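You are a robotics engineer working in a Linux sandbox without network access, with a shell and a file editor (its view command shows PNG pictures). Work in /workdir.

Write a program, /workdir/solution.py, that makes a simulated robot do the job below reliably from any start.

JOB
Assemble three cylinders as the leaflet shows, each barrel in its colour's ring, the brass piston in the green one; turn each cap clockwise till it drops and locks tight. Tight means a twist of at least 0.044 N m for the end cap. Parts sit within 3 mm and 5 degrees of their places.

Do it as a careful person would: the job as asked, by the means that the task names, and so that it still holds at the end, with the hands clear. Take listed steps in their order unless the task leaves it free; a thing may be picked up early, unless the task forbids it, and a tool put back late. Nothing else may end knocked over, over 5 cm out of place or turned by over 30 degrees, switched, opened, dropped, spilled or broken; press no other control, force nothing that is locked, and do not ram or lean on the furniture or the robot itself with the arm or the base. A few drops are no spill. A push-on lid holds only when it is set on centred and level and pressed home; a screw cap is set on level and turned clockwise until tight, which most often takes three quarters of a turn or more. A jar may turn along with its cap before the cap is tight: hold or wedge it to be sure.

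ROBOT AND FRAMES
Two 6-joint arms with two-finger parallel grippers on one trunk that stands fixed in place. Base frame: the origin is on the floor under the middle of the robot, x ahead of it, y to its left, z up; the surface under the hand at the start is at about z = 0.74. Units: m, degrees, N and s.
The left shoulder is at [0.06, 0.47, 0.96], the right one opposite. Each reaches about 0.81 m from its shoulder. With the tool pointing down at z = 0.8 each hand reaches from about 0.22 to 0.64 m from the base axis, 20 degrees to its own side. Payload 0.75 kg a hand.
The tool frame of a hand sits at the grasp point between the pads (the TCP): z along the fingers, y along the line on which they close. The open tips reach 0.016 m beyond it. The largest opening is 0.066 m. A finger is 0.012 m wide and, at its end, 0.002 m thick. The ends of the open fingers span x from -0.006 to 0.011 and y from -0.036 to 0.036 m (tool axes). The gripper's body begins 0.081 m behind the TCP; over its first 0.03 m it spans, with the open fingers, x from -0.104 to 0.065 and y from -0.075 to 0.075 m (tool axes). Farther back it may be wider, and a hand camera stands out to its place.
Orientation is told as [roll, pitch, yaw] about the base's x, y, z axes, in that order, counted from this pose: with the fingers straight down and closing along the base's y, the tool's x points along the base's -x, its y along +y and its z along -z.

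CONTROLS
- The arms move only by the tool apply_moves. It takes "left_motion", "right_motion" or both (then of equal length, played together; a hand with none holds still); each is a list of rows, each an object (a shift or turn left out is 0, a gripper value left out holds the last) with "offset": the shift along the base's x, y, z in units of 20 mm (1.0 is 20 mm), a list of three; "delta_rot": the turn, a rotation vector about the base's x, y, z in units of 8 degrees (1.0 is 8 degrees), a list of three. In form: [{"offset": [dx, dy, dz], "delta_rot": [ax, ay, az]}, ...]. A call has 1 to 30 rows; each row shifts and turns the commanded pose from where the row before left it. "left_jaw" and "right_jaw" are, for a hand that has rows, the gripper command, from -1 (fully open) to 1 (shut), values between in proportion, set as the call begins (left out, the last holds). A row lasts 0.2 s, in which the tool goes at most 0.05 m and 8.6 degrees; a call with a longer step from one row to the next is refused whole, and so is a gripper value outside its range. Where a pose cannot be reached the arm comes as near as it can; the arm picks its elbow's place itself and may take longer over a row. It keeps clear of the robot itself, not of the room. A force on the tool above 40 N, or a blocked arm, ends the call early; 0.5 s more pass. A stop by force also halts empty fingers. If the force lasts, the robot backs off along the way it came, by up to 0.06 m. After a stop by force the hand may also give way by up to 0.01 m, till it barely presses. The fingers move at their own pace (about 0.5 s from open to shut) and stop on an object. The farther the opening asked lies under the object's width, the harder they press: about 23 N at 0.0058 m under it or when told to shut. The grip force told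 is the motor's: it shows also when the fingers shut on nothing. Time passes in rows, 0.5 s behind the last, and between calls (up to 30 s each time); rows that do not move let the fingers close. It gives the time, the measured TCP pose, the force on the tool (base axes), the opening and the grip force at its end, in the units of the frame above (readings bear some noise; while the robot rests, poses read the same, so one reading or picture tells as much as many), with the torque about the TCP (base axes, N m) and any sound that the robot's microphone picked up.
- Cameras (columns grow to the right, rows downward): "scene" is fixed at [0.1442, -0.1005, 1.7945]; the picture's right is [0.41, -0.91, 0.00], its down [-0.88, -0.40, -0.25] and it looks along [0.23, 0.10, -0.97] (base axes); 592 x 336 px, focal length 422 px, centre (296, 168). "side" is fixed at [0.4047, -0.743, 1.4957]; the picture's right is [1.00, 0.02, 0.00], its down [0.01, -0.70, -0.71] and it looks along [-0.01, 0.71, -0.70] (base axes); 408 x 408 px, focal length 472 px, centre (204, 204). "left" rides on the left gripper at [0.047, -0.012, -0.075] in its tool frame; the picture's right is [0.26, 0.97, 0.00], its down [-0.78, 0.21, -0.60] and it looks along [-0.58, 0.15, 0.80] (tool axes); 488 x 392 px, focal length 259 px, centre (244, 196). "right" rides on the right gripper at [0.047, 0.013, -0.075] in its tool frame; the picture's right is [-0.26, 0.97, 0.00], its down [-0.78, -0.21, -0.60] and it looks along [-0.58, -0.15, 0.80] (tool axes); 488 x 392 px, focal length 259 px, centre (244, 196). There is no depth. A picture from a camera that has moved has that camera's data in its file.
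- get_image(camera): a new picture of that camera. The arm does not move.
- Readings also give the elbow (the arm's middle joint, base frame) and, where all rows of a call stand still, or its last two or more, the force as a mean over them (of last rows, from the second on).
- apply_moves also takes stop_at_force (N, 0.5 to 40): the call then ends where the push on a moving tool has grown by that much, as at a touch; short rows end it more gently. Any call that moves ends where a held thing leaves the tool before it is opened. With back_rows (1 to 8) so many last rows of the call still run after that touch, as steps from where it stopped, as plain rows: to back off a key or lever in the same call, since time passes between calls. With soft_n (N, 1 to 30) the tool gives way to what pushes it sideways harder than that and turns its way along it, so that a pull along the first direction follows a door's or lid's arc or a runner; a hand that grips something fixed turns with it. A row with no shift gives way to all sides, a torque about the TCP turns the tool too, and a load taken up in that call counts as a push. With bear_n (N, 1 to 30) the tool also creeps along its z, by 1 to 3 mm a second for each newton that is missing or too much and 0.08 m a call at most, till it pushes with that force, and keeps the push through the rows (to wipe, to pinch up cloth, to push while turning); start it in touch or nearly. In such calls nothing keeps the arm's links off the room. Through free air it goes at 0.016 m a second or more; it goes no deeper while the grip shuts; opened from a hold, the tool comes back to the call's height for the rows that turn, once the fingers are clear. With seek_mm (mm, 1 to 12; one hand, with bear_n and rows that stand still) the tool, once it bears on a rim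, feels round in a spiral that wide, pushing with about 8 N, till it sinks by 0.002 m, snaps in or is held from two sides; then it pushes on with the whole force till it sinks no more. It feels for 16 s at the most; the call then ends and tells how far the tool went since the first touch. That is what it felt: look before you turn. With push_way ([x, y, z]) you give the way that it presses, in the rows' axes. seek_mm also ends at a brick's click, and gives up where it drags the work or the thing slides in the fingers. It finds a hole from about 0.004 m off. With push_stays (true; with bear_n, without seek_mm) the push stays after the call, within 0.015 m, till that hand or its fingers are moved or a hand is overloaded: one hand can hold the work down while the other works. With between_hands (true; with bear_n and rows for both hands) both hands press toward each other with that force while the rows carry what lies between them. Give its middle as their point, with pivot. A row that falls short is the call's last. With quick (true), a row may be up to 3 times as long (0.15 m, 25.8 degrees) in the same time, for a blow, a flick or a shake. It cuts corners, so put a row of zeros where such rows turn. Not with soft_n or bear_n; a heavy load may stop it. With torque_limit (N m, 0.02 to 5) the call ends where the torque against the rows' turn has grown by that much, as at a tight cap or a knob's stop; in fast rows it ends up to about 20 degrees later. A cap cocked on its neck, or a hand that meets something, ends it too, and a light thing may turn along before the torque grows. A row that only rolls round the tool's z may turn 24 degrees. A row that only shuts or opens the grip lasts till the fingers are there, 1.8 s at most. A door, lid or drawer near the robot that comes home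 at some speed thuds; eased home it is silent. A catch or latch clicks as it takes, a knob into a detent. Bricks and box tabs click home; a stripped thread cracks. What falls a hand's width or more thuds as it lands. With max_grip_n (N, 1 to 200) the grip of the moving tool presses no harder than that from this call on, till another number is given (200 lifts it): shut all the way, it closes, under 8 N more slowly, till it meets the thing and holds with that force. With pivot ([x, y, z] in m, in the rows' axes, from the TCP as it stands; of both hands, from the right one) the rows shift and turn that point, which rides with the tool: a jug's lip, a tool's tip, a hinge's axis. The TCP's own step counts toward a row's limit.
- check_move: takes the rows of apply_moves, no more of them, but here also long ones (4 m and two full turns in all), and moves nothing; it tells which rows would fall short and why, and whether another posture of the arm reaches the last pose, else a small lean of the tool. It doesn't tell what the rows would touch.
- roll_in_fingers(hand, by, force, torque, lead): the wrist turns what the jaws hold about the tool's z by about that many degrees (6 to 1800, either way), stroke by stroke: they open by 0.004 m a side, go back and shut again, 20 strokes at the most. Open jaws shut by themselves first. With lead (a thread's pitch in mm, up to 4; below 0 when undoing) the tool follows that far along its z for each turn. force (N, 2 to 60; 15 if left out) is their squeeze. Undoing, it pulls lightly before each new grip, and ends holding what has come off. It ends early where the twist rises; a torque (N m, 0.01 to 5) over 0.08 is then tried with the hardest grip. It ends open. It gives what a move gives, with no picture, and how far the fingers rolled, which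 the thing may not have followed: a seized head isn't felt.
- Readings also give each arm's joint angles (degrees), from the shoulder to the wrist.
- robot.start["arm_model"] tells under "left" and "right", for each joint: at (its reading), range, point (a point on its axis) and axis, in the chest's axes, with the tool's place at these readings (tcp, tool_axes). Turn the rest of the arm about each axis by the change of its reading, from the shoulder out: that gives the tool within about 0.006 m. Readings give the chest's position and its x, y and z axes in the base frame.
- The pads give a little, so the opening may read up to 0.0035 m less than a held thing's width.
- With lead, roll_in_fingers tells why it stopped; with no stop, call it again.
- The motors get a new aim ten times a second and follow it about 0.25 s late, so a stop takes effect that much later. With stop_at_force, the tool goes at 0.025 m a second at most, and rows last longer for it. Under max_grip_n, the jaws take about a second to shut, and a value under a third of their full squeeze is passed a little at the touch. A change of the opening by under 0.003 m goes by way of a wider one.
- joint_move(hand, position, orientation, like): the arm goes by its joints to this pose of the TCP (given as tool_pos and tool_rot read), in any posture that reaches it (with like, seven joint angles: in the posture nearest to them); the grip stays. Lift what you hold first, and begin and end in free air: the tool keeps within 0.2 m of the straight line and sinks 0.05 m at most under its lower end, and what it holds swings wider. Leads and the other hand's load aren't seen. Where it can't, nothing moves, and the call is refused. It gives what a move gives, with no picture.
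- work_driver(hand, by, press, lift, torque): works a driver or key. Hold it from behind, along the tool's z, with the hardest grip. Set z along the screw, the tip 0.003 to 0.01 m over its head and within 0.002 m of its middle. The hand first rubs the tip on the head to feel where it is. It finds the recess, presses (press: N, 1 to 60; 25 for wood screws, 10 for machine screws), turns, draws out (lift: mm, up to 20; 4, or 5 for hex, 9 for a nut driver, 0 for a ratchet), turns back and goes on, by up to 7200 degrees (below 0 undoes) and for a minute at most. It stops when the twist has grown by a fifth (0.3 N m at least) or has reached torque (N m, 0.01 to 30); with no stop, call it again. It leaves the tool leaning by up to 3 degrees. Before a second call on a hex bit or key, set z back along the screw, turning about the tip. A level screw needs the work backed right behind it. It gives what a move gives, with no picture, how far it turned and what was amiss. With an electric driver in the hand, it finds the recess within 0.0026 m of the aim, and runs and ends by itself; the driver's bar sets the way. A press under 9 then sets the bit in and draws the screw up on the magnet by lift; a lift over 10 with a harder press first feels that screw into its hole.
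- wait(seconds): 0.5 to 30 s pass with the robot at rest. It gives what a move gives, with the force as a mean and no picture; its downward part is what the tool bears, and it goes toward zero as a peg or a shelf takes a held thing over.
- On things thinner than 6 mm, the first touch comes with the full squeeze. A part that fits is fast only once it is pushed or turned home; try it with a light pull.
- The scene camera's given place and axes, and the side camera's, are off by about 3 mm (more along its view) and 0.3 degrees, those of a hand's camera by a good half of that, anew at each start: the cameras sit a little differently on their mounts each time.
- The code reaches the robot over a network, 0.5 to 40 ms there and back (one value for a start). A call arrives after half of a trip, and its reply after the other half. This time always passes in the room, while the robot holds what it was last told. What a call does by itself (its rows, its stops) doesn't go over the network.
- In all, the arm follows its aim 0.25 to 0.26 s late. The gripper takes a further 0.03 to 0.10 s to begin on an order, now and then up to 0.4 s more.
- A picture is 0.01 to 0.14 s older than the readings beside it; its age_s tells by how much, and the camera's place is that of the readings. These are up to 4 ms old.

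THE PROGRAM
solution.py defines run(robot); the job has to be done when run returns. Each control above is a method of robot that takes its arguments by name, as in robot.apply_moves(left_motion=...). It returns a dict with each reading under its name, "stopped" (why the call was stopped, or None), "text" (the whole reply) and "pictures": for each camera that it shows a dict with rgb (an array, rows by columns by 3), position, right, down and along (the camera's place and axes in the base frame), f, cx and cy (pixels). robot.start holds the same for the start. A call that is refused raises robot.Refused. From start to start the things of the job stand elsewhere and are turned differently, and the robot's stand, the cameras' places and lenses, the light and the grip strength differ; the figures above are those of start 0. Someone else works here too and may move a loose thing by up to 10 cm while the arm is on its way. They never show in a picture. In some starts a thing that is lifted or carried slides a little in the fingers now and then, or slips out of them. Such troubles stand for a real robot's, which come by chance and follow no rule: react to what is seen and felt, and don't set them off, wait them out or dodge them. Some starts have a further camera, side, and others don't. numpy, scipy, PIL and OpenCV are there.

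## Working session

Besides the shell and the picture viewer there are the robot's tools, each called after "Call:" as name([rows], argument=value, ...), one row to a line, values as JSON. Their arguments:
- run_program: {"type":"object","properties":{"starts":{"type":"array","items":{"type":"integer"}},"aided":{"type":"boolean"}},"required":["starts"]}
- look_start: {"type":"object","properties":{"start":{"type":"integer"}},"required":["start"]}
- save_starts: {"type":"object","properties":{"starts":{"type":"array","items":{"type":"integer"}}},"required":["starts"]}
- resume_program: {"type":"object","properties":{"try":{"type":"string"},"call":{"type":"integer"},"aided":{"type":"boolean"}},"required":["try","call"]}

Start 0 reads:
time_s: 0.0
left_tool_pos: [0.3729, 0.1881, 1.0001]
left_tool_rot: [0.9, 0.9, -0.3]
left_force: [0.2, -0.5, -0.5]
left_torque: [0.03, 0.03, -0.03]
left_grip_width: 0.0659
left_grip_force: 0.0
left_joint angles: [42.0, 13.5, 0.0, 83.8, 0.0, 83.9, 41.7]
left_elbow: [0.1548, 0.3849, 1.2403]
right_tool_pos: [0.2766, -0.0829, 1.0788]
right_tool_rot: [-1.0, 0.7, 0.3]
right_force: [-0.2, -0.7, 0.7]
right_torque: [0.02, 0.02, -0.01]
right_grip_width: 0.0655
right_grip_force: 0.0
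right_joint angles: [60.8, 18.7, 0.0, 61.0, 0.1, 101.5, 60.4]
right_elbow: [0.1343, -0.3377, 1.2232]
chest position: [0.0001, -0.0001, 0.9601]
chest axes: [[1.0, -0.0002, 0.0], [0.0002, 1.0, 0.0], [0.0, 0.0, 1.0]]
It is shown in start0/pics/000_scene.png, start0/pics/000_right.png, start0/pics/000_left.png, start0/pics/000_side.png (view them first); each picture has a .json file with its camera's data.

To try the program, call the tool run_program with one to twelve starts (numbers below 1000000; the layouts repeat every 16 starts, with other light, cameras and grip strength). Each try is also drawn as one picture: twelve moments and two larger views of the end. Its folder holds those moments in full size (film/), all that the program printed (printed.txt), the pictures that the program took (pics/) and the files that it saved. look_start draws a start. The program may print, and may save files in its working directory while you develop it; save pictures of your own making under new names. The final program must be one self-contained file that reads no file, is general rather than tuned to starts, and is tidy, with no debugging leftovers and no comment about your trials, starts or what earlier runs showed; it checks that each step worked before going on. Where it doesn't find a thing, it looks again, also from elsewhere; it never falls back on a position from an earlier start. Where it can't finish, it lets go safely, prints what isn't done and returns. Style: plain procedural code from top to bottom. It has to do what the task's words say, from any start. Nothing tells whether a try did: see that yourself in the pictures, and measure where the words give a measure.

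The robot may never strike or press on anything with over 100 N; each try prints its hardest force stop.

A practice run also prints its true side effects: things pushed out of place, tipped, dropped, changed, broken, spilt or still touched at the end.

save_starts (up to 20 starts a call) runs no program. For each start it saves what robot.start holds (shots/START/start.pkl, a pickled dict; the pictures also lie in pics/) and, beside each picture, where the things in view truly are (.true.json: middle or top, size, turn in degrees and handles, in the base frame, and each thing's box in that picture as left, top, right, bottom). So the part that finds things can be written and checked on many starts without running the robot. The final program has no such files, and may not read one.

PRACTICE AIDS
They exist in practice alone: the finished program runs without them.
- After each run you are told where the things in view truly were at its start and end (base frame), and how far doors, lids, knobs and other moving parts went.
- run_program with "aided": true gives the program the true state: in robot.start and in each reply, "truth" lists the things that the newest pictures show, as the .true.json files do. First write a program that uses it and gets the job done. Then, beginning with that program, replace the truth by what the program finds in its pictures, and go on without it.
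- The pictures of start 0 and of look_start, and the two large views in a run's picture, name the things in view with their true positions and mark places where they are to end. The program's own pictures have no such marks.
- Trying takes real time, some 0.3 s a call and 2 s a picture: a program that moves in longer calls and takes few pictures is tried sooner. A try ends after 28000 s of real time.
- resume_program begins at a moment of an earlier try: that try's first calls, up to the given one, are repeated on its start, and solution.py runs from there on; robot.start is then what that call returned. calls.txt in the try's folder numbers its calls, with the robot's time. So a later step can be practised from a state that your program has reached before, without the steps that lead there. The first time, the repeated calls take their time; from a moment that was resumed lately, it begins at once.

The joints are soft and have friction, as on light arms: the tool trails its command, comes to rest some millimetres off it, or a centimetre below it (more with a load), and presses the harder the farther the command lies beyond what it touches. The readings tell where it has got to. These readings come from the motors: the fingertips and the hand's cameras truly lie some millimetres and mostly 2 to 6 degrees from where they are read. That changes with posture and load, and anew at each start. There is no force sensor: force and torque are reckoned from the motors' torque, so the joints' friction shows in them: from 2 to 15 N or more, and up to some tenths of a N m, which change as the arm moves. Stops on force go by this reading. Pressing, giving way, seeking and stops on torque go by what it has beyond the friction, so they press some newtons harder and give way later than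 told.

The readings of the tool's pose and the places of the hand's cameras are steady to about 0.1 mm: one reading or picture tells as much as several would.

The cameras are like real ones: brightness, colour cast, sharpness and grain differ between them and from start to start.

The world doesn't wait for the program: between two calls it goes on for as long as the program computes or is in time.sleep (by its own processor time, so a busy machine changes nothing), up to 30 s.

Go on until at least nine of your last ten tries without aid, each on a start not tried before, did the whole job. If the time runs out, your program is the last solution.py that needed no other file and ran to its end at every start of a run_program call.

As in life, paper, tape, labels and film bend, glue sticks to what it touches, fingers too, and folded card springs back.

```bash
cd /workdir; ls -laR . | head -60; cat start0/pics/*.json; nproc; free -g; python3 -V
```

```text
.:
total 16
drwxr-xr-x  4 agent agent 4096 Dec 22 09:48 .
drwxr-xr-x 22 root  root  4096 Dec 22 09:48 ..
drwxr-xr-x  2 agent agent 4096 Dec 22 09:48 pics
drwxr-xr-x  3 agent agent 4096 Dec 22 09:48 start0

./pics:
total 8
drwxr-xr-x 2 agent agent 4096 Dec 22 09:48 .
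drwxr-xr-x 4 agent agent 4096 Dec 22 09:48 ..

./start0:
total 12
drwxr-xr-x 3 agent agent 4096 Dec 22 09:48 .
drwxr-xr-x 4 agent agent 4096 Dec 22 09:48 ..
drwxr-xr-x 2 agent agent 4096 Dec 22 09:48 pics

./start0/pics:
total 1044
drwxr-xr-x 2 agent agent   4096 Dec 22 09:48 .
drwxr-xr-x 3 agent agent   4096 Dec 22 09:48 ..
-rw-r--r-- 1 agent agent    194 Jan  1  1970 000_left.json
-rw-r--r-- 1 agent agent 220768 Jan  1  1970 000_left.png
-rw-r--r-- 1 agent agent    199 Jan  1  1970 000_right.json
-rw-r--r-- 1 agent agent 265934 Jan  1  1970 000_right.png
-rw-r--r-- 1 agent agent    197 Jan  1  1970 000_scene.json
-rw-r--r-- 1 agent agent 300301 Jan  1  1970 000_scene.png
-rw-r--r-- 1 agent agent    197 Jan  1  1970 000_side.json
-rw-r--r-- 1 agent agent 253854 Jan  1  1970 000_side.png
{"position": [0.3266, 0.1758, 1.0766], "right": [-0.2503, 0.968, 0.018], "down": [0.785, 0.1921, 0.589], "along": [0.5666, 0.1616, -0.8079], "f": 258.8, "cx": 244.0, "cy": 196.0, "age_s": 0.017}{"position": [0.2305, -0.0695, 1.1549], "right": [0.2508, 0.9678, -0.02], "down": [0.7826, -0.1906, 0.5925], "along": [0.5696, -0.1644, -0.8053], "f": 258.8, "cx": 244.0, "cy": 196.0, "age_s": 0.034}{"position": [0.1442, -0.1005, 1.7945], "right": [0.4109, -0.9117, 0.0], "down": [-0.8822, -0.3977, -0.2522], "along": [0.23, 0.1037, -0.9677], "f": 422.2, "cx": 296.0, "cy": 168.0, "age_s": 0.061}{"position": [0.4047, -0.743, 1.4957], "right": [0.9998, 0.0208, 0.0], "down": [0.0146, -0.7001, -0.7139], "along": [-0.0149, 0.7137, -0.7003], "f": 472.5, "cx": 204.0, "cy": 204.0, "age_s": 0.075}2
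               total        used        free      shared  buff/cache   available
Mem:               3           0           3           0           0           3
Swap:              0           0           0
Python 3.13.15
```

View /workdir/start0/pics/000_scene.png

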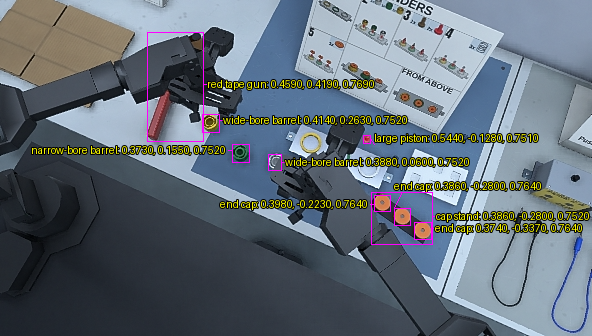

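View /workdir/start0/pics/000_right.png

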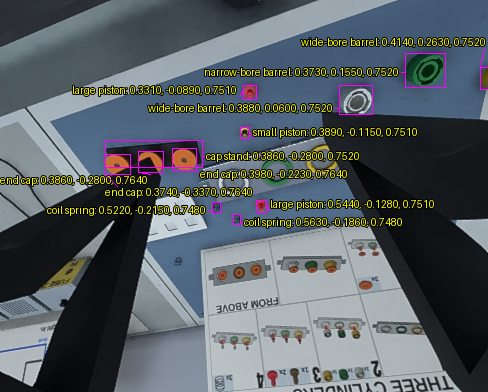

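View /workdir/start0/pics/000_left.png

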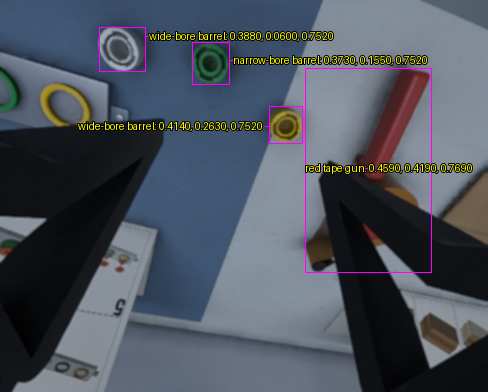

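View /workdir/start0/pics/000_side.png

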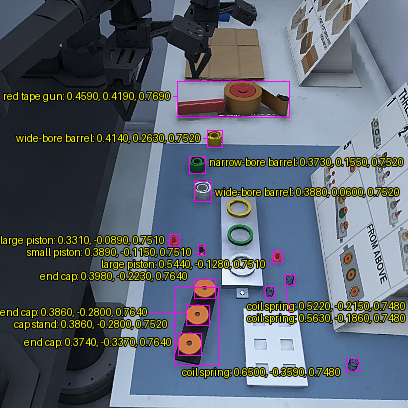

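Call:
save_starts(starts=[0,1,2,3,4,5,6,7,8,9,10,11,12,13,14,15])

```text
shots/0: start.pkl, pics/000_scene.true.json, pics/000_right.true.json, pics/000_left.true.json, pics/000_side.true.json
shots/1: start.pkl, pics/000_scene.true.json, pics/000_right.true.json, pics/000_left.true.json, pics/000_side.true.json
shots/2: start.pkl, pics/000_scene.true.json, pics/000_right.true.json, pics/000_left.true.json, pics/000_side.true.json
shots/3: start.pkl, pics/000_scene.true.json, pics/000_right.true.json, pics/000_left.true.json, pics/000_side.true.json
shots/4: start.pkl, pics/000_scene.true.json, pics/000_right.true.json, pics/000_left.true.json, pics/000_side.true.json
shots/5: start.pkl, pics/000_scene.true.json, pics/000_right.true.json, pics/000_left.true.json, pics/000_side.true.json
shots/6: start.pkl, pics/000_scene.true.json, pics/000_right.true.json, pics/000_left.true.json, pics/000_side.true.json
shots/7: start.pkl, pics/000_scene.true.json, pics/000_right.true.json, pics/000_left.true.json, pics/000_side.true.json
shots/8: start.pkl, pics/000_scene.true.json, pics/000_right.true.json, pics/000_left.true.json, pics/000_side.true.json
shots/9: start.pkl, pics/000_scene.true.json, pics/000_right.true.json, pics/000_left.true.json, pics/000_side.true.json
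shots/10: start.pkl, pics/000_scene.true.json, pics/000_right.true.json, pics/000_left.true.json, pics/000_side.true.json
shots/11: start.pkl, pics/000_scene.true.json, pics/000_right.true.json, pics/000_left.true.json, pics/000_side.true.json
shots/12: start.pkl, pics/000_scene.true.json, pics/000_right.true.json, pics/000_left.true.json, pics/000_side.true.json
shots/13: start.pkl, pics/000_scene.true.json, pics/000_right.true.json, pics/000_left.true.json, pics/000_side.true.json
shots/14: start.pkl, pics/000_scene.true.json, pics/000_right.true.json, pics/000_left.true.json, pics/000_side.true.json
shots/15: start.pkl, pics/000_scene.true.json, pics/000_right.true.json, pics/000_left.true.json, pics/000_side.true.json
```

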